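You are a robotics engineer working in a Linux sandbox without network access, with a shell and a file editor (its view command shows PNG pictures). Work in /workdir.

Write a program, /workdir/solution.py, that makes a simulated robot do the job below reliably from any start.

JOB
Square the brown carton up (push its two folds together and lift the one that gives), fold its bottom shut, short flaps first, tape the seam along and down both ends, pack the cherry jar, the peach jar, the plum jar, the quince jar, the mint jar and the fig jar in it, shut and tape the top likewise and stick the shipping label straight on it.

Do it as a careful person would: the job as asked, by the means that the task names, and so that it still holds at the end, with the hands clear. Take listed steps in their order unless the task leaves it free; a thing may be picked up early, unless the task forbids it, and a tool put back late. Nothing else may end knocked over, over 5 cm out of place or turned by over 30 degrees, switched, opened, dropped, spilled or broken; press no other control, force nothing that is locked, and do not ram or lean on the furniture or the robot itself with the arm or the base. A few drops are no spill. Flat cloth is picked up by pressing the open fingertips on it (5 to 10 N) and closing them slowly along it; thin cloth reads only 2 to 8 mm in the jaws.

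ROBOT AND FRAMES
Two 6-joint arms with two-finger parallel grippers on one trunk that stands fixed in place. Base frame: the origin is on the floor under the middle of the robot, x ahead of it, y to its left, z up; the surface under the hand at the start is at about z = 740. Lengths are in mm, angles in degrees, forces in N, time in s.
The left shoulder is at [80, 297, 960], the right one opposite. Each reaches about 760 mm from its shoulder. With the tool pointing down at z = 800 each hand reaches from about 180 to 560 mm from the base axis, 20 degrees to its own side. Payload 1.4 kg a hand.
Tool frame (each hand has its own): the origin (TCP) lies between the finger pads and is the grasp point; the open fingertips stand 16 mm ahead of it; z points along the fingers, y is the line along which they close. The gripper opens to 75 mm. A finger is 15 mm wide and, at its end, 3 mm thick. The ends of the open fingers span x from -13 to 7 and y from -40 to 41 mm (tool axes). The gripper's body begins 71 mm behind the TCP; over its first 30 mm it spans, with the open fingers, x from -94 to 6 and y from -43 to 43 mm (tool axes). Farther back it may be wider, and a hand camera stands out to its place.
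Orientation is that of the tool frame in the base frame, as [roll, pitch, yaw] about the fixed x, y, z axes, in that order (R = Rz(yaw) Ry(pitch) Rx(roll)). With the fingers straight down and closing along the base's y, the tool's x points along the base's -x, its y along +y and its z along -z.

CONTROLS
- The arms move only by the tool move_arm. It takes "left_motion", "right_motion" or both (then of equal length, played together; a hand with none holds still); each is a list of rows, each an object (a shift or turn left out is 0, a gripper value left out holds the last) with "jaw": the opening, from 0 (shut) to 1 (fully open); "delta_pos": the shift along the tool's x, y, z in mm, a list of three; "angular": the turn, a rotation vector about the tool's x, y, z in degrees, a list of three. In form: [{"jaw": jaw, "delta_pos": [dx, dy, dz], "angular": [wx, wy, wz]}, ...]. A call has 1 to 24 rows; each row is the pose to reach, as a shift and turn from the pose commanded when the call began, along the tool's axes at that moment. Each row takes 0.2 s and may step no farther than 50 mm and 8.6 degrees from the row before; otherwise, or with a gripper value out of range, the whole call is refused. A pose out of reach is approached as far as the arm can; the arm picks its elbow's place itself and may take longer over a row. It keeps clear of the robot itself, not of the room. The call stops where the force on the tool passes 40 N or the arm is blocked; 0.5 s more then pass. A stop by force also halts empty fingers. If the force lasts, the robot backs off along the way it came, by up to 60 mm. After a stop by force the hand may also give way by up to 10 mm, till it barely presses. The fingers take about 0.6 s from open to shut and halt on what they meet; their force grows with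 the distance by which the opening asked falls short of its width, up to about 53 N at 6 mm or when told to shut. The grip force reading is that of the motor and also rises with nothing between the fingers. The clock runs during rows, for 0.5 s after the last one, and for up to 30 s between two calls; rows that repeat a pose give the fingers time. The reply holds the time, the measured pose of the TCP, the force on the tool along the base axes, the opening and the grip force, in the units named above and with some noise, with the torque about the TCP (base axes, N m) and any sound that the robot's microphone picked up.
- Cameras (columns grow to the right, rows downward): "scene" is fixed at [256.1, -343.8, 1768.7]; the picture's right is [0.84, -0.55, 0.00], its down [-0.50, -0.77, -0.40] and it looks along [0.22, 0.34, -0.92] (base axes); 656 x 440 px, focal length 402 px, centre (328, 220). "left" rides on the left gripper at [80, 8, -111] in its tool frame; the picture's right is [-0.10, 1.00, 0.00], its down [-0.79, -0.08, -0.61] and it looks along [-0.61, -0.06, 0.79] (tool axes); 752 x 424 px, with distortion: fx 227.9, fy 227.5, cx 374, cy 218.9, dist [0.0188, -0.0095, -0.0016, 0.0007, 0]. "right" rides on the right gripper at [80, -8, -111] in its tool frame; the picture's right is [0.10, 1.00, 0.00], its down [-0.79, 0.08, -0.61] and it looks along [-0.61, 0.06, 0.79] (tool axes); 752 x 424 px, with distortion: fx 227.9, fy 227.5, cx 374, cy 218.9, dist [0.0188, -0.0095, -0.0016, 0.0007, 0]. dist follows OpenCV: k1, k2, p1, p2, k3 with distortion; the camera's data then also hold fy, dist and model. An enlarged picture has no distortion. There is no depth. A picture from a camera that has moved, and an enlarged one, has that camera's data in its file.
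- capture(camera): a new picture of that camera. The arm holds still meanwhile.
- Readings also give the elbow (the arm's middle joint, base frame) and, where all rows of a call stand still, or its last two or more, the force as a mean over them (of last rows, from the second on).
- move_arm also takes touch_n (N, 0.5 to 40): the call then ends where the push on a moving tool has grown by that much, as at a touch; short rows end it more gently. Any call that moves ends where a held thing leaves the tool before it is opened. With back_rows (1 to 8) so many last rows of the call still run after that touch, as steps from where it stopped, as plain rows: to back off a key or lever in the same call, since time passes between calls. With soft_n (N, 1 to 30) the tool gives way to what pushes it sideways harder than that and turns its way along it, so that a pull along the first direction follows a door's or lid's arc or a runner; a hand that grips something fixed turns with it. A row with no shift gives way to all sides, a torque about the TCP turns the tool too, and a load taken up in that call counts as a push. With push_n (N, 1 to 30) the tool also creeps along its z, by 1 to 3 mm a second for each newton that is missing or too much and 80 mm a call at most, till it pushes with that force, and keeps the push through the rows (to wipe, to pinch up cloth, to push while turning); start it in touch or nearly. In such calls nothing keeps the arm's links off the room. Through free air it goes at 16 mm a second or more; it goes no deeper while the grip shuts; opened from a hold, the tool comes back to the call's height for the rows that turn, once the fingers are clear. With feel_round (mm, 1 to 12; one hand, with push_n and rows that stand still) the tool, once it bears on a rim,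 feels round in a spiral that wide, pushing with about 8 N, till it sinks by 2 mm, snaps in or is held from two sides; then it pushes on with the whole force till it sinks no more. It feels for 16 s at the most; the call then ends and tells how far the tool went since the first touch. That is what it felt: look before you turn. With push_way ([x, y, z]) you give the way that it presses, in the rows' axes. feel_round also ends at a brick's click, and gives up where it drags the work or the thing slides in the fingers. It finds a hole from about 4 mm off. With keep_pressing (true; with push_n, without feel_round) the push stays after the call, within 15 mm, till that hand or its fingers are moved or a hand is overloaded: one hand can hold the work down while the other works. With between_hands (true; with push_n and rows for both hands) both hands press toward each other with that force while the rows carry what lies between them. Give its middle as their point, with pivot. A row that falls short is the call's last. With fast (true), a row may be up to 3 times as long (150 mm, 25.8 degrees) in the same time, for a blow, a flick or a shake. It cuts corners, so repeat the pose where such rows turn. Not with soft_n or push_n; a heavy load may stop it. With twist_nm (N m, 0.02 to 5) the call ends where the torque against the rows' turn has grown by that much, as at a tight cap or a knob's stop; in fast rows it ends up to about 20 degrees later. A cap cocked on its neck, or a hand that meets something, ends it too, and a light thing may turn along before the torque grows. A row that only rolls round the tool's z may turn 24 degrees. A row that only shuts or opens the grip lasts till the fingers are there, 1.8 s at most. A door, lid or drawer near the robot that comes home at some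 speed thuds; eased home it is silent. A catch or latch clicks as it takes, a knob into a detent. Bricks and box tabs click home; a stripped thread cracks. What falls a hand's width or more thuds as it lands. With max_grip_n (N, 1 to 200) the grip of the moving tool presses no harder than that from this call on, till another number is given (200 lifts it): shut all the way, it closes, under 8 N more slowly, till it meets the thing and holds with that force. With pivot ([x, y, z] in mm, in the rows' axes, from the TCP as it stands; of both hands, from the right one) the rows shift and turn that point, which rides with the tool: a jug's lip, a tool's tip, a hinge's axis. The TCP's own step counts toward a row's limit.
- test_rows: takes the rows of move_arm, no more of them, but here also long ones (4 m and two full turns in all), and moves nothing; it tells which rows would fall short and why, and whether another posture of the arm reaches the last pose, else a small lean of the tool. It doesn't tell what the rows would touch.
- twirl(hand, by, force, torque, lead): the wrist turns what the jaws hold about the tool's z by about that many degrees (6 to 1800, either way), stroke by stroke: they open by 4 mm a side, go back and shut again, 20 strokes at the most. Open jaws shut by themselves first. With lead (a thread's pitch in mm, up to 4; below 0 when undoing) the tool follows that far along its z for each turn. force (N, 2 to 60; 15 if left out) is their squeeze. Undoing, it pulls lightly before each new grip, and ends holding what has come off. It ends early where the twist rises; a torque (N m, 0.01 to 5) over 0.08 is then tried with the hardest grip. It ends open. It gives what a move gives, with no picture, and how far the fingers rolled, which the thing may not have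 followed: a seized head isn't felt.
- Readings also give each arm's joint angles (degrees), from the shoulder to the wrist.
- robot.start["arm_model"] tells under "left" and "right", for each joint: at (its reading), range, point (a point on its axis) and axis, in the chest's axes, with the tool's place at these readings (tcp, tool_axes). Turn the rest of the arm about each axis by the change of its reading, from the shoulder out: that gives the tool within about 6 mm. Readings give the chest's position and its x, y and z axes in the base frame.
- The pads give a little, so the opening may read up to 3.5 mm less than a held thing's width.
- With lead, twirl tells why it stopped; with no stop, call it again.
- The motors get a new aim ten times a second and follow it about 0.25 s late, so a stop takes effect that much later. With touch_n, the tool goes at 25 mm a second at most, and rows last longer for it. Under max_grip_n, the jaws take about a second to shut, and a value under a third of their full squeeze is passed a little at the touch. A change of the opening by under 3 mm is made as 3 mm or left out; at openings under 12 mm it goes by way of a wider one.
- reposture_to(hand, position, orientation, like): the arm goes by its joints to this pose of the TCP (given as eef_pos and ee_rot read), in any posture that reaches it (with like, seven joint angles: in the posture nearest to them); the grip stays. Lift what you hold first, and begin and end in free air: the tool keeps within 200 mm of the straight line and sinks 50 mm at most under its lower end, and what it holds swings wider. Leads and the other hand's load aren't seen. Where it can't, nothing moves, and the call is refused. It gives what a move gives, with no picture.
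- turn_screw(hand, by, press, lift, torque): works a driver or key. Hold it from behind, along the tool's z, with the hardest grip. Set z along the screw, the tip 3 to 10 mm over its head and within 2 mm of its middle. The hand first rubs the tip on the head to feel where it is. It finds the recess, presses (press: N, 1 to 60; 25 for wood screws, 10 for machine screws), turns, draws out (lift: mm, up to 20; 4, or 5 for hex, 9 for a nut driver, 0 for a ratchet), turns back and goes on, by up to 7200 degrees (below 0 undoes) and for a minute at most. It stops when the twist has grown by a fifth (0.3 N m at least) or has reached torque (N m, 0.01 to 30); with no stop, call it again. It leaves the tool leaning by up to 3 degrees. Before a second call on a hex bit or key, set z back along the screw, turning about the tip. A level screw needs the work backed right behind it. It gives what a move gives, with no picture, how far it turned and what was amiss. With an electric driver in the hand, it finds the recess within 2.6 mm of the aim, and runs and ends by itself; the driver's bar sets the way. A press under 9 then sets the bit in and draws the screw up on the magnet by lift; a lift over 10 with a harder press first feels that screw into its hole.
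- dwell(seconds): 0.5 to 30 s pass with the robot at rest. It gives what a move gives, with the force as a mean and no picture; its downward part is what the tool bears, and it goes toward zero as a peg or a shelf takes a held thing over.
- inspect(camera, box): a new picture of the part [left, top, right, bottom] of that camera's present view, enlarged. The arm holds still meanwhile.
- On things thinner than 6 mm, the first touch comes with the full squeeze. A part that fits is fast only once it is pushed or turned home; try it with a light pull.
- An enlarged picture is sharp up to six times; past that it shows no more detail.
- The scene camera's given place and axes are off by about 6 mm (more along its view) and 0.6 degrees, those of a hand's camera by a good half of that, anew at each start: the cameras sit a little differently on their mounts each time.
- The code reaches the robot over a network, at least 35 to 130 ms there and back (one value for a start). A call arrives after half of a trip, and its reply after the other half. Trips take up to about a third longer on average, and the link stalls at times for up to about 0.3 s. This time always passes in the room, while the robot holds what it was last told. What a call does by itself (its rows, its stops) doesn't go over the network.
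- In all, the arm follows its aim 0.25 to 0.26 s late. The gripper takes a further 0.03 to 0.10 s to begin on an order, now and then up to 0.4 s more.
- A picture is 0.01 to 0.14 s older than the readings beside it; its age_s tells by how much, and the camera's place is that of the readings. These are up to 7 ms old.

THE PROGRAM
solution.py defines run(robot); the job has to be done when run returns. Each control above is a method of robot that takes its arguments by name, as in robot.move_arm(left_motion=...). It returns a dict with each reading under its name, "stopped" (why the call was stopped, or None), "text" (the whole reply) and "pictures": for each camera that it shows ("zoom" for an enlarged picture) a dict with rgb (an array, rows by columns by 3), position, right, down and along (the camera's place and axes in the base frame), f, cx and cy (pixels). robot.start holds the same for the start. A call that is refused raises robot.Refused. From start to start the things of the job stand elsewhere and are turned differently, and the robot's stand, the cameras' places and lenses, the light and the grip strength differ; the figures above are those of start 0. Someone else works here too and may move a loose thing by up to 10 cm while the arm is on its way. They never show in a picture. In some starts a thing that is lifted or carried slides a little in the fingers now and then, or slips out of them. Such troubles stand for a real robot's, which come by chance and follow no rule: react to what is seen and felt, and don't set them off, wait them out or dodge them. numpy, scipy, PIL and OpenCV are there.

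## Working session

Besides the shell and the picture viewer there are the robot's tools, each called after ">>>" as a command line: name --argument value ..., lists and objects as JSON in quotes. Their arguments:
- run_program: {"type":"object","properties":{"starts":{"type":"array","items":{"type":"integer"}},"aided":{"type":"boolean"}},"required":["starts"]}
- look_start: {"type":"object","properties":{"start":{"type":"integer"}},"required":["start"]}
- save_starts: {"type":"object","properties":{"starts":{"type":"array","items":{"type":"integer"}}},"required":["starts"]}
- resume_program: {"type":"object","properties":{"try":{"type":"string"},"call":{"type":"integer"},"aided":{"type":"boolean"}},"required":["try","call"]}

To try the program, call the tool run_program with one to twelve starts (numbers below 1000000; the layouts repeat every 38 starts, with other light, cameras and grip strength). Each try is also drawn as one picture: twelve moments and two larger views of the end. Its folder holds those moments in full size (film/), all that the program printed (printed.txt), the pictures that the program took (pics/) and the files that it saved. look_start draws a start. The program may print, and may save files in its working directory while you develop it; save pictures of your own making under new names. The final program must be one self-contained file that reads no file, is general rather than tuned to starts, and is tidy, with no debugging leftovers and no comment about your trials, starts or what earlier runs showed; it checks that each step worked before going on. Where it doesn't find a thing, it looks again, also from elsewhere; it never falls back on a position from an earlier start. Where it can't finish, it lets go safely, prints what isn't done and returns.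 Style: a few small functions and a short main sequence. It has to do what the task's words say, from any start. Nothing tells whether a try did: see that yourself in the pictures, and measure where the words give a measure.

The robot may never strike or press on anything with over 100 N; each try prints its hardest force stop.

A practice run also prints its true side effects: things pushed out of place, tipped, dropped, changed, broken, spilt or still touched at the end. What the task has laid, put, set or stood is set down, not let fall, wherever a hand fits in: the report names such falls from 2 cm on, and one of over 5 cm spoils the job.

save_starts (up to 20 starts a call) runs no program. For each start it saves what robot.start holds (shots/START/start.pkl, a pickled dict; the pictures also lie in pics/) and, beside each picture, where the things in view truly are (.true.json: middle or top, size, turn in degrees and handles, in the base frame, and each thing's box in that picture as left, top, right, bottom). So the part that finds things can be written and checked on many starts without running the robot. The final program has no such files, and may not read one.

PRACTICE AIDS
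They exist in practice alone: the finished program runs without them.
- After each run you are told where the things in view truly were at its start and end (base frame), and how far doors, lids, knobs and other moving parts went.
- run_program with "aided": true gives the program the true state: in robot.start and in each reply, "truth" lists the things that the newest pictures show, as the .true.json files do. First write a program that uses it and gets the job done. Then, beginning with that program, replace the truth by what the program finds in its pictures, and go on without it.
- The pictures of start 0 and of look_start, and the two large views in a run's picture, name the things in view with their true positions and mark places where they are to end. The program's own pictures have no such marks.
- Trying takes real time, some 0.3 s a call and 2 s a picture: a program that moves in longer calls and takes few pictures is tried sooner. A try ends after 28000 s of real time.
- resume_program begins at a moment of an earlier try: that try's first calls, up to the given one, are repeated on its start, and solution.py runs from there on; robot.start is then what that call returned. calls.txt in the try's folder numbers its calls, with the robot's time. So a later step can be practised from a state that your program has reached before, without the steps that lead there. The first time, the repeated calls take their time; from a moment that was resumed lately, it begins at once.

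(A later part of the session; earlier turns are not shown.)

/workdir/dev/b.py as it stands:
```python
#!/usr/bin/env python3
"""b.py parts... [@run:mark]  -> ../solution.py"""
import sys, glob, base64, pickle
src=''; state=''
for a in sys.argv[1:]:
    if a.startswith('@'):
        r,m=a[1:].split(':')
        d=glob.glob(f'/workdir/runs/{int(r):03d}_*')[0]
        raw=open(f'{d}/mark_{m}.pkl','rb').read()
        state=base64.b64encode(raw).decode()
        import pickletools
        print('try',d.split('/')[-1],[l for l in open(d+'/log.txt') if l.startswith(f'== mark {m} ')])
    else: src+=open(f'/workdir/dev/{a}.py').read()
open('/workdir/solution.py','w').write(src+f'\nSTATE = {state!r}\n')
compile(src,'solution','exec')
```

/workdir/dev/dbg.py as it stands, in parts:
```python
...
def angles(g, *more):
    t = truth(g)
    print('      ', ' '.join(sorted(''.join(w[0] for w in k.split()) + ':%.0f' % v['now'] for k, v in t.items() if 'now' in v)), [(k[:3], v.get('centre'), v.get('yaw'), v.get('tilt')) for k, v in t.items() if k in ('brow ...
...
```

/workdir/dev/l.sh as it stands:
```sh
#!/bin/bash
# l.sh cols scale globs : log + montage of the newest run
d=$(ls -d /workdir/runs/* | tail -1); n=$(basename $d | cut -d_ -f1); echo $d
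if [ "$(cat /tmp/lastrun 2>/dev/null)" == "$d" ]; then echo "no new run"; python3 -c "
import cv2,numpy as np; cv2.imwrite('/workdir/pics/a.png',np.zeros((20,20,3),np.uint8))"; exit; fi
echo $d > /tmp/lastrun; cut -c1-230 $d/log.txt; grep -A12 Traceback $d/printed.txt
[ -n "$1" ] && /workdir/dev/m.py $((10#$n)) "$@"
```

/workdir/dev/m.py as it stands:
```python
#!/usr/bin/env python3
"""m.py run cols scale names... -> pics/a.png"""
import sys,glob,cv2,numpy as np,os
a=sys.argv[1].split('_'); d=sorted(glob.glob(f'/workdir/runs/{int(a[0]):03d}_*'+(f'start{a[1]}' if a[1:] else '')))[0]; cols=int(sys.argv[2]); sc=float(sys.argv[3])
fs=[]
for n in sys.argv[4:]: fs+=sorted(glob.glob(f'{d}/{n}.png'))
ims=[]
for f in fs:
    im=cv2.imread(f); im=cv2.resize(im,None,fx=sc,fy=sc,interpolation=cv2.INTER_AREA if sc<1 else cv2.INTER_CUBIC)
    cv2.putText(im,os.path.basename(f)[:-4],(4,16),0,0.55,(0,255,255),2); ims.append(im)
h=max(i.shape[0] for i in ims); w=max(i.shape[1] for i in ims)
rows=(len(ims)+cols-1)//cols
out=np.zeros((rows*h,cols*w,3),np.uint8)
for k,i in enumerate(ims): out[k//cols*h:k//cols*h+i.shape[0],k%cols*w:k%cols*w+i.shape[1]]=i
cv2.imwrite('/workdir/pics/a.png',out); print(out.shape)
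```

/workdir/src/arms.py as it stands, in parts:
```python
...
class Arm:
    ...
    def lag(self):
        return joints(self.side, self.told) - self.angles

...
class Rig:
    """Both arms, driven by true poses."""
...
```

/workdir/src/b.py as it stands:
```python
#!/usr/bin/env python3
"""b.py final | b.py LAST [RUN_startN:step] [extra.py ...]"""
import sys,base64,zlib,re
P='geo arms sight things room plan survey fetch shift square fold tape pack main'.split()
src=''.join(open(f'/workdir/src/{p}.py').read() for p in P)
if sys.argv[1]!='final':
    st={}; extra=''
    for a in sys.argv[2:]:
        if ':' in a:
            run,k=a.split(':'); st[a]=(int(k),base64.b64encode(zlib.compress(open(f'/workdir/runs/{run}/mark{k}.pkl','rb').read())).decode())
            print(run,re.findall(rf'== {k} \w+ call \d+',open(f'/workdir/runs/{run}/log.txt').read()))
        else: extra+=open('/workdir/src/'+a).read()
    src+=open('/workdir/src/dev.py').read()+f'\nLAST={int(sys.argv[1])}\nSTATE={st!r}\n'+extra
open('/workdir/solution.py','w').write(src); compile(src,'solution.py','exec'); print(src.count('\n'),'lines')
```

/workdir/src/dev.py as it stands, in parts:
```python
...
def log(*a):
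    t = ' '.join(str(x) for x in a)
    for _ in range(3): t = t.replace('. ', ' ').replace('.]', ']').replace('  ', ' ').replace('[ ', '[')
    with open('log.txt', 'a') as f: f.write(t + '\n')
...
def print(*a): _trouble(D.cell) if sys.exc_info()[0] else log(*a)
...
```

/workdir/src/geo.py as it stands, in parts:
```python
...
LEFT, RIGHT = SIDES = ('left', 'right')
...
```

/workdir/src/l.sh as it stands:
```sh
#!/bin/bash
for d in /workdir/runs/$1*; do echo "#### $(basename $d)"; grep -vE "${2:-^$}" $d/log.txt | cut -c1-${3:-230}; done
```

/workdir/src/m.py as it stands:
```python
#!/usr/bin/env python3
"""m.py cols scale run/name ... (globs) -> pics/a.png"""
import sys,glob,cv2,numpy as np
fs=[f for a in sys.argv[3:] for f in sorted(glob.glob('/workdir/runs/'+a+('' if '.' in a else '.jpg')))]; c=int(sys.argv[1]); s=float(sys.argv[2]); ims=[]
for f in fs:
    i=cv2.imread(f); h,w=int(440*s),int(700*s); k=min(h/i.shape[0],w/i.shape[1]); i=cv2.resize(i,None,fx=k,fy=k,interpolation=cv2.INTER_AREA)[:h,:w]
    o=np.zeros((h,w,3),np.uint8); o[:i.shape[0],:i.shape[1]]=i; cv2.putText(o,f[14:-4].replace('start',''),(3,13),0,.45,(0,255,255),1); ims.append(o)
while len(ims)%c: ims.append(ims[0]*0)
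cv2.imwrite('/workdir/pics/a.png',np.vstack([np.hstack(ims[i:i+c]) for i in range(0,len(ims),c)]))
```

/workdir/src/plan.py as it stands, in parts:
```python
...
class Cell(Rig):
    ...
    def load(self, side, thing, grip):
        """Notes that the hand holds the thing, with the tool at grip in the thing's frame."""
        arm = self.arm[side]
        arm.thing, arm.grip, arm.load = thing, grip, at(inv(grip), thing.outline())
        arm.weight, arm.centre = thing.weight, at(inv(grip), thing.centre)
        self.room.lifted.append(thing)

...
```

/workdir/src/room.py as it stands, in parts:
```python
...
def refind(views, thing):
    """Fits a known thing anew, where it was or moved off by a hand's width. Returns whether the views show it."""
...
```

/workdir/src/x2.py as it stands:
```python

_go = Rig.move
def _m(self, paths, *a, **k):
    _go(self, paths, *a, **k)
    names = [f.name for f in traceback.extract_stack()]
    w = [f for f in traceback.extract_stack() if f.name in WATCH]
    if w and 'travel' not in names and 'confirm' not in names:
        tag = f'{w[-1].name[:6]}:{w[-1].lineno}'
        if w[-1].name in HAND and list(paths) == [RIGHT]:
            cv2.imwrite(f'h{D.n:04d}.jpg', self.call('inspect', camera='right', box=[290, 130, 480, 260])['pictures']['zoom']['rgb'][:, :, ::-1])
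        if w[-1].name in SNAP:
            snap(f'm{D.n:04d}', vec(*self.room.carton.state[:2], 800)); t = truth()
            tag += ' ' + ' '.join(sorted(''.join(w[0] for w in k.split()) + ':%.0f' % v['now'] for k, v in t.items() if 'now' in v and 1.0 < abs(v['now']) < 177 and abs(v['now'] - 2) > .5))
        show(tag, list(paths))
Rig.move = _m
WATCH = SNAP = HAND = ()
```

>>> run_program --starts '[0,20,26,14]' --aided true

```text
start 0: the program ran to its end; ended at 414 s after 219 calls; force stops 0; side effects: none; picture: runs/078_start0/film.png
truly, at the start (base frame, mm): cherry jar middle [309.0, 326.0, 770.0], turned 97.0 degrees; brown carton inside top [446.0, 82.0, 818.0], turned -100.0 degrees; peach jar middle [533.0, 352.0, 770.0], turned -122.0 degrees; plum jar middle [638.0, 96.0, 770.0], turned 178.0 degrees; quince jar middle [450.0, 271.0, 770.0], turned -102.0 degrees; mint jar middle [346.0, 230.0, 770.0], turned -161.0 degrees; fig jar middle [637.0, 280.0, 770.0], turned -55.0 degrees; shipping label middle [539.0, -456.0, 815.0], turned -91.0 degrees; brown carton back bottom flap middle [376.0, -58.0, 751.0], turned to 0.0 degrees (shut 90.0, open 0.0); brown carton front bottom flap middle [402.0, 90.0, 742.0], turned to 0.0 degrees (shut 90.0, open 0.0); brown carton back wall middle [458.0, -72.0, 751.0], turned to 178.0 degrees (shut 90.0, open 0.0); brown carton left bottom flap middle [412.0, 124.0, 748.0], turned to 0.0 degrees (shut 90.0, open 0.0); brown carton left wall middle [491.0, 110.0, 748.0], turned to 2.0 degrees (shut 90.0, open 0.0); brown carton back top flap middle [541.0, -87.0, 751.0], turned to 0.0 degrees (shut 90.0, open 0.0); brown carton front top flap middle [567.0, 60.0, 742.0], turned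 to 0.0 degrees (shut 90.0, open 0.0); brown carton left top flap middle [570.0, 96.0, 748.0], turned to 0.0 degrees (shut 90.0, open 0.0)
truly, at the end (base frame, mm): brown carton middle [577.0, 64.0, 861.0], turned 134.0 degrees; cherry jar middle [309.0, 326.0, 770.0], turned 97.0 degrees; brown carton inside top [522.0, 11.0, 901.0], turned 134.0 degrees; peach jar middle [342.0, 474.0, 770.0], turned -76.0 degrees; plum jar middle [403.0, 559.0, 770.0], turned -52.0 degrees; quince jar middle [465.0, 393.0, 770.0], turned -130.0 degrees; mint jar middle [446.0, 482.0, 770.0], turned -47.0 degrees; fig jar middle [330.0, 543.0, 770.0], turned -69.0 degrees; shipping label middle [539.0, -456.0, 815.0], turned -91.0 degrees; brown carton right bottom flap middle [444.0, 91.0, 941.0], turned to 0.0 degrees (shut 90.0, open 0.0); brown carton back bottom flap middle [457.0, -53.0, 943.0], turned to -21.0 degrees (shut 90.0, open 0.0); brown carton right wall middle [443.0, 90.0, 861.0], turned to 90.0 degrees (shut 90.0, open 0.0); brown carton back wall middle [467.0, -43.0, 861.0], turned to 90.0 degrees (shut 90.0, open 0.0); brown carton right top flap middle [444.0, 90.0, 782.0], turned to 1.0 degrees (shut 90.0, open 0.0); brown carton front bottom flap middle [577.0, 64.0, 945.0], turned to 0.1 degrees (shut 90.0, open 0.0); brown carton left bottom flap middle [599.0, -69.0, 941.0], turned to 1.2 degrees (shut 90.0, open 0.0)
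truly, parts that move: brown carton back bottom flap turns from 90 (shut) to 0 (open) degrees: 0 at the start, -41.5 to 0.4 on the way, -21 at the end; brown carton front bottom flap turns from 90 (shut) to 0 (open) degrees: 0 at the start, -0.3 to 0.1 on the way, 0.1 at the end; brown carton back wall turns from 90 (shut) to 0 (open) degrees: 178 at the start, 45 to 178 on the way, 90 at the end; brown carton left bottom flap turns from 90 (shut) to 0 (open) degrees: 0 at the start, 0 to 1.3 on the way, 1.2 at the end; brown carton left wall turns from 90 (shut) to 0 (open) degrees: 2 at the start, 2 to 135 on the way, 90 at the end; brown carton back top flap turns from 90 (shut) to 0 (open) degrees: 0 at the start, -4.6 to 0 on the way, -0.8 at the end; brown carton front top flap turns from 90 (shut) to 0 (open) degrees: 0 at the start, 0 to 0.4 on the way, 0.4 at the end; brown carton left top flap turns from 90 (shut) to 0 (open) degrees: 0 at the start, -0.4 to 0.1 on the way, -0.4 at the end

start 20: the program ran to its end; ended at 972 s after 458 calls; force stops 0; side effects: none; picture: runs/078_start20/film.png
truly, at the start (base frame, mm): brown carton middle [332.0, 91.0, 742.0], turned -91.0 degrees; cherry jar middle [275.0, 354.0, 770.0], turned -71.0 degrees; brown carton inside top [292.0, 92.0, 818.0], turned -91.0 degrees; peach jar middle [254.0, 262.0, 770.0], turned 62.0 degrees; plum jar middle [521.0, 45.0, 770.0], turned -31.0 degrees; quince jar middle [483.0, 268.0, 770.0], turned -106.0 degrees; mint jar middle [578.0, 239.0, 770.0], turned -171.0 degrees; fig jar middle [507.0, 446.0, 770.0], turned 176.0 degrees; shipping label middle [386.0, -473.0, 815.0], turned -109.0 degrees; brown carton back bottom flap middle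 [244.0, -57.0, 751.0], turned to 0.0 degrees (shut 90.0, open 0.0); brown carton back wall middle [328.0, -59.0, 751.0], turned to 178.0 degrees (shut 90.0, open 0.0); brown carton front bottom flap middle [248.0, 93.0, 742.0], turned to 0.0 degrees (shut 90.0, open 0.0); brown carton left bottom flap middle [253.0, 128.0, 748.0], turned to 0.0 degrees (shut 90.0, open 0.0); brown carton left wall middle [332.0, 126.0, 748.0], turned to 2.0 degrees (shut 90.0, open 0.0); brown carton back top flap middle [412.0, -61.0, 751.0], turned to 0.0 degrees (shut 90.0, open 0.0); brown carton front top flap middle [415.0, 89.0, 742.0], turned to 0.0 degrees (shut 90.0, open 0.0)
truly, at the end (base frame, mm): brown carton middle [326.0, 34.0, 854.0], turned -87.0 degrees; cherry jar middle [232.0, 388.0, 770.0], turned -72.0 degrees; peach jar middle [286.0, 549.0, 770.0], turned 154.0 degrees; plum jar middle [406.0, 539.0, 770.0], turned -12.0 degrees; quince jar middle [368.0, 485.0, 770.0], turned -38.0 degrees; mint jar middle [346.0, 589.0, 770.0], turned -152.0 degrees; fig jar middle [447.0, 474.0, 770.0], turned -56.0 degrees; shipping label middle [386.0, -473.0, 815.0], turned -109.0 degrees; brown carton right top flap middle [254.0, -50.0, 966.0], turned to -0.1 degrees (shut 90.0, open 0.0); brown carton right wall middle [333.0, -42.0, 965.0], turned to 89.9 degrees (shut 90.0, open 0.0); brown carton back top flap middle [257.0, -126.0, 853.0], turned to 0.5 degrees (shut 90.0, open 0.0); brown carton back wall middle [341.0, -119.0, 853.0], turned to 90.1 degrees (shut 90.0, open 0.0); brown carton right bottom flap middle [375.0, -38.0, 927.0], turned to 89.9 degrees (shut 90.0, open 0.0); brown carton back bottom flap middle [382.0, -76.0, 854.0], turned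 to 89.9 degrees (shut 90.0, open 0.0); brown carton front top flap middle [242.0, 27.0, 854.0], turned to -0.3 degrees (shut 90.0, open 0.0); brown carton front bottom flap middle [375.0, 1.0, 854.0], turned to 90.2 degrees (shut 90.0, open 0.0)
truly, parts that move: brown carton back bottom flap turns from 90 (shut) to 0 (open) degrees: 0 at the start, -39.5 to 90.6 on the way, 89.9 at the end; brown carton back wall turns from 90 (shut) to 0 (open) degrees: 178 at the start, 45 to 178 on the way, 90.1 at the end; brown carton front bottom flap turns from 90 (shut) to 0 (open) degrees: 0 at the start, -2.1 to 90.6 on the way, 90.2 at the end; brown carton left bottom flap turns from 90 (shut) to 0 (open) degrees: 0 at the start, 0 to 140 on the way, 89.9 at the end; brown carton left wall turns from 90 (shut) to 0 (open) degrees: 2 at the start, 2 to 135 on the way, 89.9 at the end; brown carton back top flap turns from 90 (shut) to 0 (open) degrees: 0 at the start, -5.8 to 1.5 on the way, 0.5 at the end; brown carton front top flap turns from 90 (shut) to 0 (open) degrees: 0 at the start, -0.3 to 1.4 on the way, -0.3 at the end; brown carton left top flap turns from 90 (shut) to 0 (open) degrees: 0 at the start, -0.7 to 0.5 on the way, 0.5 at the end

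start 26: the program ran to its end; ended at 356 s after 180 calls; force stops 0; side effects: none; picture: runs/078_start26/film.png
truly, at the start (base frame, mm): brown carton middle [404.0, 137.0, 742.0], turned -6.0 degrees; cherry jar middle [219.0, 383.0, 770.0], turned -173.0 degrees; brown carton inside top [400.0, 97.0, 818.0], turned -6.0 degrees; peach jar middle [452.0, 282.0, 770.0], turned -17.0 degrees; plum jar middle [504.0, 387.0, 770.0], turned 65.0 degrees; quince jar middle [395.0, 496.0, 770.0], turned 178.0 degrees; mint jar middle [281.0, 467.0, 770.0], turned -178.0 degrees; fig jar middle [552.0, 299.0, 770.0], turned 111.0 degrees; shipping label middle [389.0, -399.0, 815.0], turned -102.0 degrees; brown carton left bottom flap middle [361.0, 61.0, 748.0], turned to 0.0 degrees (shut 90.0, open 0.0); brown carton left wall middle [369.0, 140.0, 748.0], turned to 2.0 degrees (shut 90.0, open 0.0); brown carton front bottom flap middle [396.0, 53.0, 742.0], turned to 0.0 degrees (shut 90.0, open 0.0); brown carton left top flap middle [377.0, 220.0, 748.0], turned to 0.0 degrees (shut 90.0, open 0.0); brown carton front top flap middle [413.0, 220.0, 742.0], turned to 0.0 degrees (shut 90.0, open 0.0); brown carton back bottom flap middle [545.0, 39.0, 751.0], turned to 0.0 degrees (shut 90.0, open 0.0); brown carton back wall middle [553.0, 122.0, 751.0], turned to 178.0 degrees (shut 90.0, open 0.0)
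truly, at the end (base frame, mm): brown carton middle [233.0, -130.0, 861.0], turned -116.0 degrees; cherry jar middle [219.0, 383.0, 770.0], turned -173.0 degrees; brown carton inside top [302.0, -164.0, 901.0], turned -116.0 degrees; peach jar middle [314.0, 545.0, 770.0], turned 15.0 degrees; plum jar middle [465.0, 441.0, 770.0], turned 105.0 degrees; quince jar middle [395.0, 496.0, 770.0], turned 178.0 degrees; mint jar middle [281.0, 467.0, 770.0], turned -178.0 degrees; fig jar middle [381.0, 583.0, 770.0], turned -102.0 degrees; shipping label middle [389.0, -399.0, 815.0], turned -102.0 degrees; brown carton right bottom flap middle [238.0, -283.0, 941.0], turned to 1.2 degrees (shut 90.0, open 0.0); brown carton back bottom flap middle [354.0, -243.0, 943.0], turned to -19.1 degrees (shut 90.0, open 0.0); brown carton front bottom flap middle [234.0, -130.0, 945.0], turned to 0.7 degrees (shut 90.0, open 0.0); brown carton left bottom flap middle [338.0, -84.0, 941.0], turned to 1.2 degrees (shut 90.0, open 0.0); brown carton right wall middle [238.0, -284.0, 861.0], turned to 71.2 degrees (shut 90.0, open 0.0); brown carton back wall middle [343.0, -238.0, 861.0], turned to 108.8 degrees (shut 90.0, open 0.0); brown carton left wall middle [338.0, -84.0, 861.0], turned to 71.2 degrees (shut 90.0, open 0.0)
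truly, parts that move: brown carton left bottom flap turns from 90 (shut) to 0 (open) degrees: 0 at the start, 0 to 1.3 on the way, 1.2 at the end; brown carton left wall turns from 90 (shut) to 0 (open) degrees: 2 at the start, 2 to 135 on the way, 71.2 at the end; brown carton front bottom flap turns from 90 (shut) to 0 (open) degrees: 0 at the start, 0 to 0.8 on the way, 0.7 at the end; brown carton left top flap turns from 90 (shut) to 0 (open) degrees: 0 at the start, -1.2 to 1.2 on the way, 1.2 at the end; brown carton front top flap turns from 90 (shut) to 0 (open) degrees: 0 at the start, 0 to 1.3 on the way, 1.3 at the end; brown carton back bottom flap turns from 90 (shut) to 0 (open) degrees: 0 at the start, -42 to 0.7 on the way, -19.1 at the end; brown carton back wall turns from 90 (shut) to 0 (open) degrees: 178 at the start, 45 to 178 on the way, 108.8 at the end; brown carton right bottom flap turns from 90 (shut) to 0 (open) degrees: -0 at the start, -0.3 to 1.7 on the way, 1.2 at the end

start 14: the program ran to its end; ended at 398 s after 198 calls; force stops 0; side effects: none; picture: runs/078_start14/film.png
truly, at the start (base frame, mm): brown carton middle [332.0, 53.0, 742.0], turned -79.0 degrees; cherry jar middle [409.0, 270.0, 770.0], turned 40.0 degrees; brown carton inside top [293.0, 46.0, 818.0], turned -79.0 degrees; peach jar middle [606.0, 425.0, 770.0], turned -115.0 degrees; plum jar middle [633.0, -5.0, 770.0], turned 128.0 degrees; quince jar middle [518.0, 222.0, 770.0], turned -172.0 degrees; mint jar middle [617.0, 77.0, 770.0], turned 6.0 degrees; fig jar middle [440.0, 419.0, 770.0], turned -155.0 degrees; shipping label middle [544.0, -447.0, 815.0], turned -103.0 degrees; red tape gun middle [484.0, -282.0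, 769.0], turned 9.0 degrees; label feeder middle [570.0, -453.0, 777.0], turned -103.0 degrees; brown carton right bottom flap middle [288.0, -144.0, 744.0], turned to -0.0 degrees (shut 90.0, open 0.0); brown carton right wall middle [366.0, -129.0, 744.0], turned to 2.0 degrees (shut 90.0, open 0.0); brown carton back bottom flap middle [277.0, -110.0, 751.0], turned to 0.0 degrees (shut 90.0, open 0.0); brown carton back wall middle [360.0, -94.0, 751.0], turned to 178.0 degrees (shut 90.0, open 0.0); brown carton right top flap middle [445.0, -114.0, 744.0], turned to -0.0 degrees (shut 90.0, open 0.0)
truly, at the end (base frame, mm): brown carton middle [567.0, 33.0, 861.0], turned 132.0 degrees; cherry jar middle [491.0, 361.0, 770.0], turned -22.0 degrees; brown carton inside top [511.0, -19.0, 901.0], turned 132.0 degrees; peach jar middle [289.0, 544.0, 770.0], turned -82.0 degrees; plum jar middle [411.0, 539.0, 770.0], turned 154.0 degrees; quince jar middle [371.0, 486.0, 770.0], turned -100.0 degrees; mint jar middle [355.0, 588.0, 770.0], turned -3.0 degrees; fig jar middle [440.0, 419.0, 770.0], turned -155.0 degrees; shipping label middle [544.0, -447.0, 815.0], turned -103.0 degrees; brown carton right bottom flap middle [435.0, 64.0, 941.0], turned to 0.0 degrees (shut 90.0, open 0.0); brown carton back bottom flap middle [443.0, -80.0, 943.0], turned to -21.8 degrees (shut 90.0, open 0.0); brown carton right wall middle [435.0, 64.0, 861.0], turned to 89.9 degrees (shut 90.0, open 0.0); brown carton back wall middle [454.0, -71.0, 861.0], turned to 90.1 degrees (shut 90.0, open 0.0); brown carton left bottom flap middle [586.0, -101.0, 941.0], turned to 1.2 degrees (shut 90.0, open 0.0); brown carton front bottom flap middle [567.0, 33.0, 945.0], turned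 to 0.0 degrees (shut 90.0, open 0.0); brown carton right top flap middle [436.0, 63.0, 782.0], turned to 0.7 degrees (shut 90.0, open 0.0)
truly, parts that move: brown carton right bottom flap turns from 90 (shut) to 0 (open) degrees: -0 at the start, -0 to -0 on the way, 0 at the end; brown carton right wall turns from 90 (shut) to 0 (open) degrees: 2 at the start, 2 to 89.9 on the way, 89.9 at the end; brown carton back bottom flap turns from 90 (shut) to 0 (open) degrees: 0 at the start, -42.3 to 0.4 on the way, -21.8 at the end; brown carton back wall turns from 90 (shut) to 0 (open) degrees: 178 at the start, 45 to 178 on the way, 90.1 at the end; brown carton right top flap turns from 90 (shut) to 0 (open) degrees: -0 at the start, -0 to 0.7 on the way, 0.7 at the end; brown carton left wall turns from 90 (shut) to 0 (open) degrees: 2 at the start, 2 to 135 on the way, 89.9 at the end; brown carton left bottom flap turns from 90 (shut) to 0 (open) degrees: 0 at the start, 0 to 1.4 on the way, 1.2 at the end; brown carton left top flap turns from 90 (shut) to 0 (open) degrees: 0 at the start, -1.2 to 0 on the way, -1.2 at the end
```

```bash
cd /workdir/src; ./l.sh 078 | sed -E 's/ (bw|lw|rw|[a-z]bf):90//g' | cut -c1-200
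```

```text
#### 078_start0
== 0 survey call 0 t 0
 c [470 -1 -10] b [702 -47 4] g [553 -295 3] l [535 -452 -0] edge 242 [[309.0, 324.0], [448.0, 268.0], [531.0, 348.0], [631.0, 275.0], [349.0, 227.0], [632.0, 95.0]]
== 1 clear_jars call 47 t 94
 put jar l [630 98 0] -> [405 545 129] w 48.9
 put jar l [629 281 0] -> [330 545 -14] w 48.7
 put jar l [348 229 0] -> [450 470 112] w 48.9
 put jar l [531 353 0] -> [375 455 51] w 48.9
 [85] STOP stopped in row 5 (left hand): the held thing left the tool; the commanded pose is now []
TROUBLE 1 stopped in row 5 (left hand): the held thing left check:322 < travel:924 < put:1105 < store_jar:1142 < clear_jars:1156
 [87] | l [517 375 845] off [-1 -0 -1] P[0 -0 -1] w0.0 | r [282 -225 1072] off [-0 -0 -0] P[-0 -0 1] w0.0
 [88] tr1 est [470 -1 -10 178 0 0 0 0] [0] bbf:0 fbf:0 ftf:0 lbf:0 ltf:0 lw:2 rw:2
 truth {'cherry': [309.0, 326.0, 770.0], 'peach': [540.0, 355.0, 770.0], 'plum': [403.0, 559.0, 770.0], 'quince': [450.0, 271.0, 770.0], 'fig': [330.0, 543.0, 770.0], 'label': [539.0, -456.0, 815.0]}
 put jar l [540 355 9] -> [345 470 49] w 48.9
 put jar l [450 271 0] -> [465 395 -27] w 48.7
== 2 park_gun call 118 t 237
 put tape gun r [551 -296 4] -> [350 -600 -110] w 21.8
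 gun in hand [0.1 -0.7 2 ] 0.48
== 3 square_up call 132 t 266
 shift ['left', 'right'] to [510 0] 7 ease 18
 at [512 4 5] ease 18
 [199] s3 est [521 5 -45 90 -20 0 0 0] [90 -21 -0 -2 0] true [522 11 861] az -46 up -1.00 bbf:-21 fbf:0 lbf:1 rbf:0 rtf:1
== 4 fold_bottom_shorts call 199 t 394
TROUBLE 2 no hand can move the carton plan_shift:1298 < bring:1311 < fold_bottom_shorts:1542
 [199] | l [283 231 1068] off [4 2 0] P[-0 1 1] w0.0 | r [278 -229 1068] off [-2 -0 -0] P[-0 1 -1] w0.0
 [200] tr2 est [521 5 -45 90 -20 0 0 0] [90 -21 -0 -2 0] true [522 11 861] az -46 up -1.00 bbf:-21 fbf:0 lbf:1 rbf:0 rtf:1
 shift ['left'] to [390 60] -82 ease 10
TROUBLE 3 the left hand cannot reach its work travel:909 < carry:1243 < bring:1314 < fold_bottom_shorts:1542
 [208] | l [279 229 1069] off [-0 0 0] P[1 0 -1] w0.0 | r [276 -230 1068] off [-3 -1 -0] P[2 -0 -1] w0.0
 [209] tr3 est [513 10 -47 90 -20 0 0 0] [92 -21 10 -0 -0] true [522 11 861] az -46 up -1.00 bbf:-21 fbf:0 lbf:1 rbf:0 rtf:1
 shift ['left'] to [390 60] -82 ease 8
TROUBLE 4 the left hand cannot reach its work travel:909 < carry:1243 < bring:1314 < fold_bottom_shorts:1542
 [217] | l [281 228 1069] off [1 -1 1] P[1 0 -1] w0.0 | r [279 -230 1068] off [-1 -2 -0] P[2 0 -2] w0.0
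 [218] tr4 est [516 7 -47 90 -20 0 0 0] [91 -21 2 -1 1] true [522 11 861] az -46 up -1.00 bbf:-21 fbf:0 lbf:1 rbf:0 rtf:1
FAILED Trouble('fold_bottom_shorts') attempt:1802
 [218] | l [281 228 1069] off [1 -1 1] P[1 0 -1] w0.0 | r [279 -230 1068] off [-1 -2 -0] P[2 0 -2] w0.0
 [219] fail est [516 7 -47 90 -20 0 0 0] [91 -21 2 -1 1] true [522 11 861] az -46 up -1.00 bbf:-21 fbf:0 lbf:1 rbf:0 rtf:1
#### 078_start14
== 0 survey call 0 t 0
 c [340 -20 11] b [716 -6 2] g [514 -260 10] l [540 -438 -12] edge 238 [[400.0, 271.0], [426.0, 422.0], [623.0, -0.0], [607.0, 80.0], [506.0, 225.0], [590.0, 428.0]]
== 1 clear_jars call 47 t 96
 put jar l [625 -2 0] -> [405 545 29] w 47.2
 put jar l [611 83 0] -> [345 590 -8] w 48.4
 put jar l [595 434 0] -> [285 545 33] w 48.8
 put jar l [509 229 0] -> [360 485 71] w 49.0
 put jar l [398 275 0] -> [480 365 -61] w 48.4
== 2 park_gun call 97 t 218
 put tape gun r [512 -262 10] -> [485 -600 20] w 21.8
 gun in hand [2 -1.8 1.9] 0.54
== 3 square_up call 109 t 241
 shift ['left', 'right'] to [480 40] 15 ease 18
 at [479 39 16] ease 18
 [178] s3 est [503 -17 -48 90 -20 0 0 0] [90 -22 1 -1 -1] true [510 -19 861] az -48 up -1.00 bbf:-22 fbf:0 lbf:1 rbf:0 rtf:1
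== 4 fold_bottom_shorts call 178 t 379
 shift ['left'] to [390 60] -82 ease 9
TROUBLE 1 the left hand cannot reach its work travel:909 < carry:1243 < bring:1314 < fold_bottom_shorts:1542
 [178] | l [277 230 1069] off [-3 2 1] P[-0 1 0] w0.0 | r [277 -232 1069] off [-2 -3 1] P[1 2 -5] w0.0
 [179] tr1 est [503 -17 -48 90 -20 0 0 0] [90 -22 1 -1 -1] true [510 -19 861] az -48 up -1.00 bbf:-22 fbf:0 lbf:1 rbf:0 rtf:1
 shift ['left'] to [390 60] -82 ease 10
TROUBLE 2 the left hand cannot reach its work travel:909 < carry:1243 < bring:1314 < fold_bottom_shorts:1542
 [187] | l [279 228 1069] off [-0 -1 0] P[0 1 1] w0.0 | r [279 -230 1070] off [-0 -1 2] P[4 3 -7] w0.0
 [188] tr2 est [501 -18 -48 90 -20 0 0 0] [90 -22 3 -0 -3] true [510 -19 861] az -48 up -1.00 bbf:-22 fbf:0 lbf:1 rbf:0 rtf:1
 shift ['left'] to [390 60] -82 ease 11
TROUBLE 3 the left hand cannot reach its work travel:909 < carry:1243 < bring:1314 < fold_bottom_shorts:1542
 [196] | l [281 231 1067] off [2 3 -1] P[0 -0 0] w0.0 | r [277 -228 1068] off [-2 1 -0] P[2 0 -3] w0.0
 [197] tr3 est [501 -14 -48 90 -20 0 0 0] [90 -21 4 -1 2] true [510 -19 861] az -48 up -1.00 bbf:-22 fbf:0 lbf:1 rbf:0 rtf:1
FAILED Trouble('fold_bottom_shorts') attempt:1802
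 [197] | l [281 231 1067] off [2 3 -1] P[0 -0 0] w0.0 | r [277 -228 1068] off [-2 1 -0] P[2 0 -3] w0.0
 [198] fail est [501 -14 -48 90 -20 0 0 0] [90 -21 4 -1 2] true [510 -19 861] az -48 up -1.00 bbf:-22 fbf:0 lbf:1 rbf:0 rtf:1
#### 078_start20
== 0 survey call 0 t 0
 c [326 15 -2] b [572 -36 -0] g [366 -237 4] l [378 -473 -20] edge 153 [[255.0, 260.0], [270.0, 351.0], [516.0, 44.0], [479.0, 266.0], [572.0, 236.0], [503.0, 440.0]]
== 1 clear_jars call 47 t 95
 put jar l [516 45 0] -> [405 545 19] w 48.8
 put jar l [577 240 0] -> [345 590 17] w 49.0
 put jar l [506 450 0] -> [450 470 127] w 48.8
 put jar l [249 264 0] -> [285 545 90] w 49.0
 put jar l [478 272 0] -> [360 485 67] w 48.8
== 2 park_gun call 98 t 216
 put tape gun r [367 -234 4] -> [365 -615 40] w 21.9
 gun in hand [2.8 0.1 3.9] 0.44
== 3 square_up call 110 t 241
 shift ['left', 'right'] to [360 140] 38 ease 2
 [116] STOP ["right hand out of reach, approached as far as the arm can: row 1 (row 1: the arm would meet the robot's body; short by 3.0 mm and 1.0 degrees)"]
 [118] STOP ["right hand out of reach, approached as far as the arm can: row 1 (row 1: the arm would meet the robot's body; short by 4.0 mm and 1.0 degrees)"]
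 shift ['left', 'right'] to [360 200] 60 ease 4
 [133] STOP ["right hand out of reach, approached as far as the arm can: row 1 (row 1: the arm would meet the robot's body; short by 5.0 mm and 1.0 degrees)"]
 [135] STOP ["right hand out of reach, approached as far as the arm can: row 1 (row 1: the arm would meet the robot's body; short by 4.0 mm and 1.0 degrees)"]
 shift ['left', 'right'] to [360 200] 60 ease 4
 at [358 195 53] ease 3
 [208] s3 est [402 11 -48 90 -20 0 0 0] [89 -20 1 -3 3] true [407 12 861] az -48 up -1.00 bbf:-20 bw:92 fbf:0 lbf:0 lw:88 rbf:0 rtf:-0 rw:88
== 4 fold_bottom_shorts call 208 t 446
 shift ['left'] to [375 40] -82 ease 19
 at [374 40 -82] ease 18
 likelier (1, 3) 0 -96
 [249] s4 est [372 39 -82 90 -20 83 0 83] [88 -20 86 -1 84] true [376 40 861] az -82 up -1.00 bbf:-20 bw:93 fbf:-1 lbf:84 lw:87 rbf:85 rw:87
== 5 fold_bottom_longs call 249 t 507
 shift ['left'] to [420 -40] -45 ease 8
 at [419 -42 -43] ease 8
 likelier (0, 2) 0 -141
 [288] s5 est [423 -40 -46 90 52 83 52 83] [91 55 83 54 86] true [425 -40 861] az -46 up -1.00 bbf:53 fbf:53 lbf:88 rbf:88
== 6 tape_seam call 288 t 575
 at [423 -40 -46] ease 8
 gun in hand [-2.2 -0.2 -4.2] 0.6
 308 (128, -10, 85) (np.int64(-7), 0) roller [135 4 -7] P [-7 -0 1] left [0 -5 -4]
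 309 (128, 34, 85) (np.int64(-7), 0) roller [134 1 35] P [-7 -2 2] rip, rip left [1 -6 -4]
 312 (96, 63, 83) (0, -9) roller [93 -7 57] P [-0 0 -6] left [1 -5 -4]
 [318] heard: snap
 318 (-102, 63, 75) (0, -8) roller [-94 -3 59] P [-1 -3 -4] snap left [-3 -4 1]
TROUBLE 1 the tape does not stick to the seam draw_tape:1650 < tape_seam:1664
 [318] | l [416 68 915] off [3 4 -1] P[-0 -7 -23] w0.0 | r [355 25 920] off [3 -8 -4] P[-3 -2 -4] w21.9
 [319] tr1 est [423 -40 -46 90 52 83 52 83] [91 55 83 54 86] true [423 -41 861] az -46 up -1.00 ftf:1 rtf:-0
 put tape gun r [372 -617 40] -> [372 -617 40] w 21.9
 [324] heard: snap
 gun in hand [-2 1.1 2 ] 0.81
 at [416 -43 -47] ease 8
 gun in hand [-3.2 -0.1 -3.5] 0.73
 356 (128, -10, 85) (np.int64(-7), 0) roller [126 1 -8] P [-6 1 -1] left [9 -11 -4]
 357 (128, 34, 85) (np.int64(-7), 0) roller [127 1 34] P [-6 -4 3] rip, rip left [9 -11 -4]
 360 (96, 63, 83) (0, -9) roller [94 -2 61] P [-0 0 -7] rip left [8 -11 -3]
 366 (-102, 63, 75) (0, -8) roller [-91 -4 60] P [-1 -3 -5] rip, rip, rip, rip left [-3 -4 1]
 370 (-128, 32, 42) (np.int64(7), 0) roller [-122 1 36] P [5 -0 1] rip left [-3 -3 1]
 371 (-128, -10, 42) (np.int64(7), 0) roller [-120 3 -0] P [6 -0 -1] rip left [-4 -3 1]
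 [373] heard: snap
 put tape gun r [377 -616 46] -> [365 -615 40] w 21.9
 gun in hand [4.8 2.4 2.3] 0.76
 likelier (0, 2) 52 -76
 [390] s6 est [419 -44 -45 90 90 90 90 90] [90 90 91 91 92] true [424 -42 861] az -45 up -1.00
== 7 turn_over call 390 t 798
 shift ['left', 'right'] to [390 -40] -7 ease 18
 shift ['left', 'right'] to [360 -40] 0 ease 11
TROUBLE 2 the carton was not found see_carton:1047 < tip_over:1344 < turn_over:1349
 [426] | l [283 229 1079] off [4 0 11] P[14 -12 -31] w0.0 | r [278 -230 1069] off [-1 -1 0] P[-1 0 1] w0.0
 [427] tr2 est [310 -40 0 90 0 0 0 0] [90 0 0 0 0] true [333 -42 854] az 6 up 0.00 btf:0 ftf:-0 rtf:-0
TROUBLE 3 the carton was not found see_carton:1047 < recover:1790
 [441] | l [284 229 1079] off [5 -0 11] P[14 -12 -32] w0.0 | r [278 -230 1069] off [-1 -1 1] P[-1 0 0] w0.0
 [442] tr3 est [310 -40 0 90 0 0 0 0] [90 0 0 0 0] true [333 -42 854] az 6 up 0.00 btf:0 ftf:-0 rtf:-0
TROUBLE 4 the carton was not found see_carton:1047 < recover:1790
 [456] | l [283 229 1079] off [4 0 11] P[15 -13 -34] w0.0 | r [278 -230 1068] off [-1 -1 -0] P[-1 -0 2] w0.0
 [457] tr4 est [310 -40 0 90 0 0 0 0] [90 0 0 0 0] true [333 -42 854] az 6 up 0.00 btf:0 ftf:-0 rtf:-0
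FAILED Trouble('turn_over') attempt:1802
 [457] | l [283 229 1079] off [4 0 11] P[15 -13 -34] w0.0 | r [278 -230 1068] off [-1 -1 -0] P[-1 -0 2] w0.0
 [458] fail est [310 -40 0 90 0 0 0 0] [90 0 0 0 0] true [333 -42 854] az 6 up 0.00 btf:0 ftf:-0 rtf:-0
#### 078_start26
== 0 survey call 0 t 0
 c [485 132 85] b [681 122 -3] g [508 -241 4] l [400 -396 -12] edge 200 [[397.0, 492.0], [457.0, 281.0], [228.0, 381.0], [289.0, 463.0], [506.0, 386.0], [553.0, 300.0]]
== 1 clear_jars call 47 t 93
 put jar l [559 302 0] -> [390 575 146] w 48.8
 put jar l [455 284 0] -> [315 545 32] w 48.6
 put jar l [508 390 0] -> [465 440 38] w 48.8
== 2 park_gun call 78 t 171
 put tape gun r [509 -242 4] -> [455 -570 40] w 21.8
 gun in hand [3 -0.3 0.1] 0.64
== 3 square_up call 90 t 195
 shift ['left', 'right'] to [435 160] 38 ease 18
 at [451 150 49] ease 15
 [145] STOP ['right hand out of reach, approached as far as the arm can: row 1 (row 1: the arm would meet the other arm; short by 6.0 mm and 0.0 degrees)']
TROUBLE 1 a pose was out of reach check:322 < open_tube:1433 < square_up:1455
 [146] | l [277 236 1066] off [-2 7 -3] P[0 -1 -1] w0.0 | r [390 173 901] off [3 -2 3] P[-0 1 -1] w2.6
 [147] tr1 est [480 60 8 178 0 0 0 0] [178 0 0 0 0] bbf:-39 btf:-1 bw:47 fbf:0 lbf:1 lw:133 rbf:-0
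 [151] STOP ['right hand out of reach, approached as far as the arm can: row 3 (row 3: the arm would meet the other arm; short by 7.0 mm and 0.0 degrees)']
 [153] STOP ['left hand out of reach, approached as far as the arm can: row 1 (row 1: the arm would meet the other arm; short by 14.0 mm and 5.0 degrees)']
TROUBLE 2 the carton was not found see_carton:1047 < recover:1790
 [163] | l [284 228 1071] off [5 -1 3] P[0 -1 -2] w0.0 | r [286 -229 1071] off [6 0 3] P[-1 1 1] w2.6
 [164] tr2 est [480 60 8 178 0 0 0 0] [178 0 0 0 0] bbf:-19 btf:-1 bw:106 fbf:1 lbf:1 ltf:1 lw:74
TROUBLE 3 the carton was not found see_carton:1047 < recover:1790
 [178] | l [285 228 1071] off [6 -1 3] P[-1 -0 1] w0.0 | r [283 -230 1071] off [4 -1 3] P[1 2 -3] w0.0
 [179] tr3 est [480 60 8 178 0 0 0 0] [178 0 0 0 0] bbf:-19 bw:109 fbf:1 lbf:1 lw:71 rbf:1 rtf:-1 rw:71
FAILED Trouble('square_up') attempt:1802
 [179] | l [285 228 1071] off [6 -1 3] P[-1 -0 1] w0.0 | r [283 -230 1071] off [4 -1 3] P[1 2 -3] w0.0
 [180] fail est [480 60 8 178 0 0 0 0] [178 0 0 0 0] bbf:-19 bw:109 fbf:1 lbf:1 lw:71 rbf:1 rtf:-1 rw:71
```

```bash
cd /workdir/src; sed -n '388,428p' ../runs/078_start20/calls.txt | awk '{printf "%s:%s:%s ",$1,$2,substr($4,1,4)}'; ./m.py 3 0.7 '078*20/s6' '078*20/tr2' '078*20/tr1' '078*20/v2_[0-2]'; python3 - <<'E'
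import pickle
f=open('/workdir/runs/078_start20/refind.pkl','rb')
while True:
    try: d=pickle.load(f)
    except EOFError: break
    if 'red tape gun' in d['truth']: g=d['truth']['red tape gun']
    if d['n']>385 and d['n']<430: print(d['n'],d['by'],d['before'][:4].round(),d['after'][:4].round(),d['found'], d['truth'].get('brown carton',{}).get('centre'))
print(g)
E
```

```text
388:798.6:capt 389:798.8:capt 390:799.3:insp 391:804.2:move 392:809.7:move 393:809.8:capt 394:809.9:capt 395:811.7:move 396:813.2:move 397:818.9:move 398:824.3:move 399:827.1:move 400:828.5:move 401:829.9:move 402:833.8:move 403:838.5:move 404:838.6:capt 405:838.7:capt 406:847.0:move 407:852.9:move 408:853.0:capt 409:853.1:capt 410:856.4:move 411:857.8:move 412:863.7:move 413:869.1:move 414:870.2:move 415:871.7:move 416:873.2:move 417:877.2:move 418:881.5:move 419:881.6:capt 420:881.7:capt 421:887.5:move 422:887.6:capt 423:890.9:move 424:899.2:move 425:899.3:capt 426:904.0:move 427:908.1:insp 428:909.4:move 389 see_carton [416. -43. -47.  90.] [419. -44. -45.  90.] True [478.0, 12.0, 861.0]
394 confirm [419. -44. -45.  90.] [421. -44. -46.  92.] True [478.0, 12.0, 861.0]
405 see_carton [340. -33.  -7.  90.] [346. -34.  -7.  90.] True [360.0, 42.0, 854.0]
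409 confirm [346. -34.  -7.  90.] [346. -34.  -7.  90.] False [360.0, 42.0, 854.0]
420 see_carton [310. -40.   0.  90.] [310. -40.   0.  90.] False [326.0, 34.0, 854.0]
423 see_carton [310. -40.   0.  90.] [310. -40.   0.  90.] False [326.0, 34.0, 854.0]
426 see_carton [310. -40.   0.  90.] [310. -40.   0.  90.] False [326.0, 34.0, 854.0]
{'name': 'red tape gun', 'centre': [446.0, -241.0, 1141.0], 'size': [307.0, 125.0, 58.0], 'yaw': -63.0, 'tilt': 87, 'foot_top_z': [978.0, 1304.0], 'handles': [[427.0, -214.0, 1230.0]]}
```

View /workdir/pics/a.png

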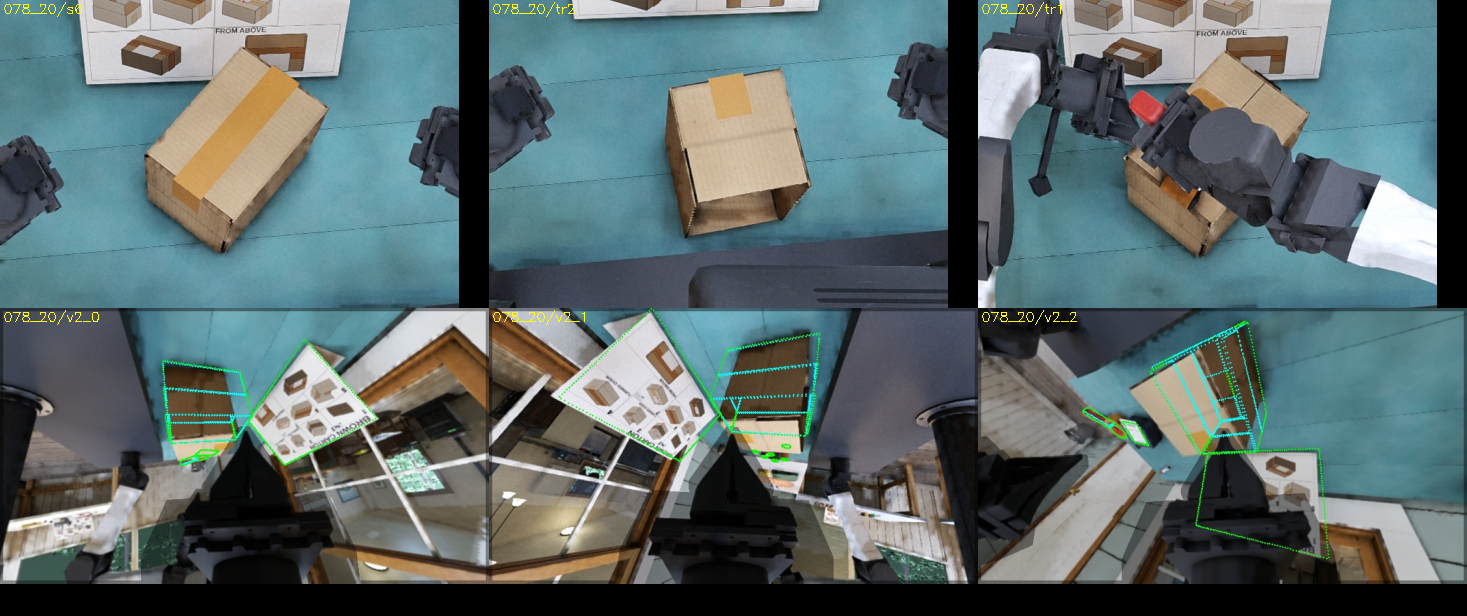

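```bash
cd /workdir/src; cat > x7.py <<'E'

TRIES=1; WATCH=('hug',); SNAP=('hug',)
_c2 = Rig.call
def _c3(self, name, **a):
    r = _c2(self, name, **a)
    t = [l for l in r['text'].split('\n') if not l.startswith(('left_', 'right_', 'time', 'chest'))]
    if name == 'move_arm' and D.n > 403: log(D.n, t, self.arm[LEFT].angles.round(), self.arm[LEFT].lag().round(1), self.arm[RIGHT].angles.round(), self.arm[RIGHT].lag().round(1))
    return r
Rig.call = _c3
E
./b.py 7 078_start20:7 x2.py x7.py
```

```text
078_start20 ['== 7 turn_over call 390']
1950 lines
```

>>> resume_program --try "078_start20" --call 390 --aided true

```text
start 20: the program ran to its end; ended at 863 s after 28 calls; force stops 0; side effects: none; picture: runs/079_start20/film.png
truly, at the start (base frame, mm): brown carton middle [332.0, 91.0, 742.0], turned -91.0 degrees; cherry jar middle [275.0, 354.0, 770.0], turned -71.0 degrees; brown carton inside top [292.0, 92.0, 818.0], turned -91.0 degrees; peach jar middle [254.0, 262.0, 770.0], turned 62.0 degrees; plum jar middle [521.0, 45.0, 770.0], turned -31.0 degrees; quince jar middle [483.0, 268.0, 770.0], turned -106.0 degrees; mint jar middle [578.0, 239.0, 770.0], turned -171.0 degrees; fig jar middle [507.0, 446.0, 770.0], turned 176.0 degrees; shipping label middle [386.0, -473.0, 815.0], turned -109.0 degrees; brown carton back bottom flap middle [244.0, -57.0, 751.0], turned to 0.0 degrees (shut 90.0, open 0.0); brown carton back wall middle [328.0, -59.0, 751.0], turned to 178.0 degrees (shut 90.0, open 0.0); brown carton front bottom flap middle [248.0, 93.0, 742.0], turned to 0.0 degrees (shut 90.0, open 0.0); brown carton left bottom flap middle [253.0, 128.0, 748.0], turned to 0.0 degrees (shut 90.0, open 0.0);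 brown carton left wall middle [332.0, 126.0, 748.0], turned to 2.0 degrees (shut 90.0, open 0.0); brown carton back top flap middle [412.0, -61.0, 751.0], turned to 0.0 degrees (shut 90.0, open 0.0); brown carton front top flap middle [415.0, 89.0, 742.0], turned to 0.0 degrees (shut 90.0, open 0.0)
truly, at the end (base frame, mm): brown carton middle [350.0, 41.0, 861.0], turned 167.0 degrees; cherry jar middle [232.0, 388.0, 770.0], turned -72.0 degrees; brown carton inside top [334.0, -34.0, 901.0], turned 167.0 degrees; peach jar middle [286.0, 549.0, 770.0], turned 154.0 degrees; plum jar middle [406.0, 539.0, 770.0], turned -12.0 degrees; quince jar middle [368.0, 485.0, 770.0], turned -38.0 degrees; mint jar middle [346.0, 589.0, 770.0], turned -152.0 degrees; fig jar middle [447.0, 474.0, 770.0], turned -56.0 degrees; shipping label middle [386.0, -473.0, 815.0], turned -109.0 degrees; brown carton back bottom flap middle [325.0, -72.0, 907.0], turned to 90.1 degrees (shut 90.0, open 0.0); brown carton back wall middle [317.0, -109.0, 861.0], turned to 90.0 degrees (shut 90.0, open 0.0); brown carton right bottom flap middle [262.0, -18.0, 903.0], turned to 89.9 degrees (shut 90.0, open 0.0); brown carton left bottom flap middle [406.0, -51.0, 903.0], turned to 89.9 degrees (shut 90.0, open 0.0); brown carton front bottom flap middle [342.0, 3.0, 907.0], turned to 90.2 degrees (shut 90.0, open 0.0); brown carton right wall middle [225.0, -10.0, 861.0], turned to 90.0 degrees (shut 90.0, open 0.0); brown carton left wall middle [443.0, -59.0, 861.0], turned to 90.0 degrees (shut 90.0, open 0.0)
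truly, parts that move: brown carton back bottom flap turns from 90 (shut) to 0 (open) degrees: 0 at the start, -39.5 to 90.6 on the way, 90.1 at the end; brown carton back wall turns from 90 (shut) to 0 (open) degrees: 178 at the start, 45 to 178 on the way, 90 at the end; brown carton front bottom flap turns from 90 (shut) to 0 (open) degrees: 0 at the start, -2.1 to 90.6 on the way, 90.2 at the end; brown carton left bottom flap turns from 90 (shut) to 0 (open) degrees: 0 at the start, 0 to 140 on the way, 89.9 at the end; brown carton left wall turns from 90 (shut) to 0 (open) degrees: 2 at the start, 2 to 135 on the way, 90 at the end; brown carton back top flap turns from 90 (shut) to 0 (open) degrees: 0 at the start, -5.8 to 5.6 on the way, -0.1 at the end; brown carton front top flap turns from 90 (shut) to 0 (open) degrees: 0 at the start, -0.4 to 6.8 on the way, -0 at the end; brown carton left top flap turns from 90 (shut) to 0 (open) degrees: 0 at the start, -0.7 to 1.3 on the way, 1.3 at the end
```

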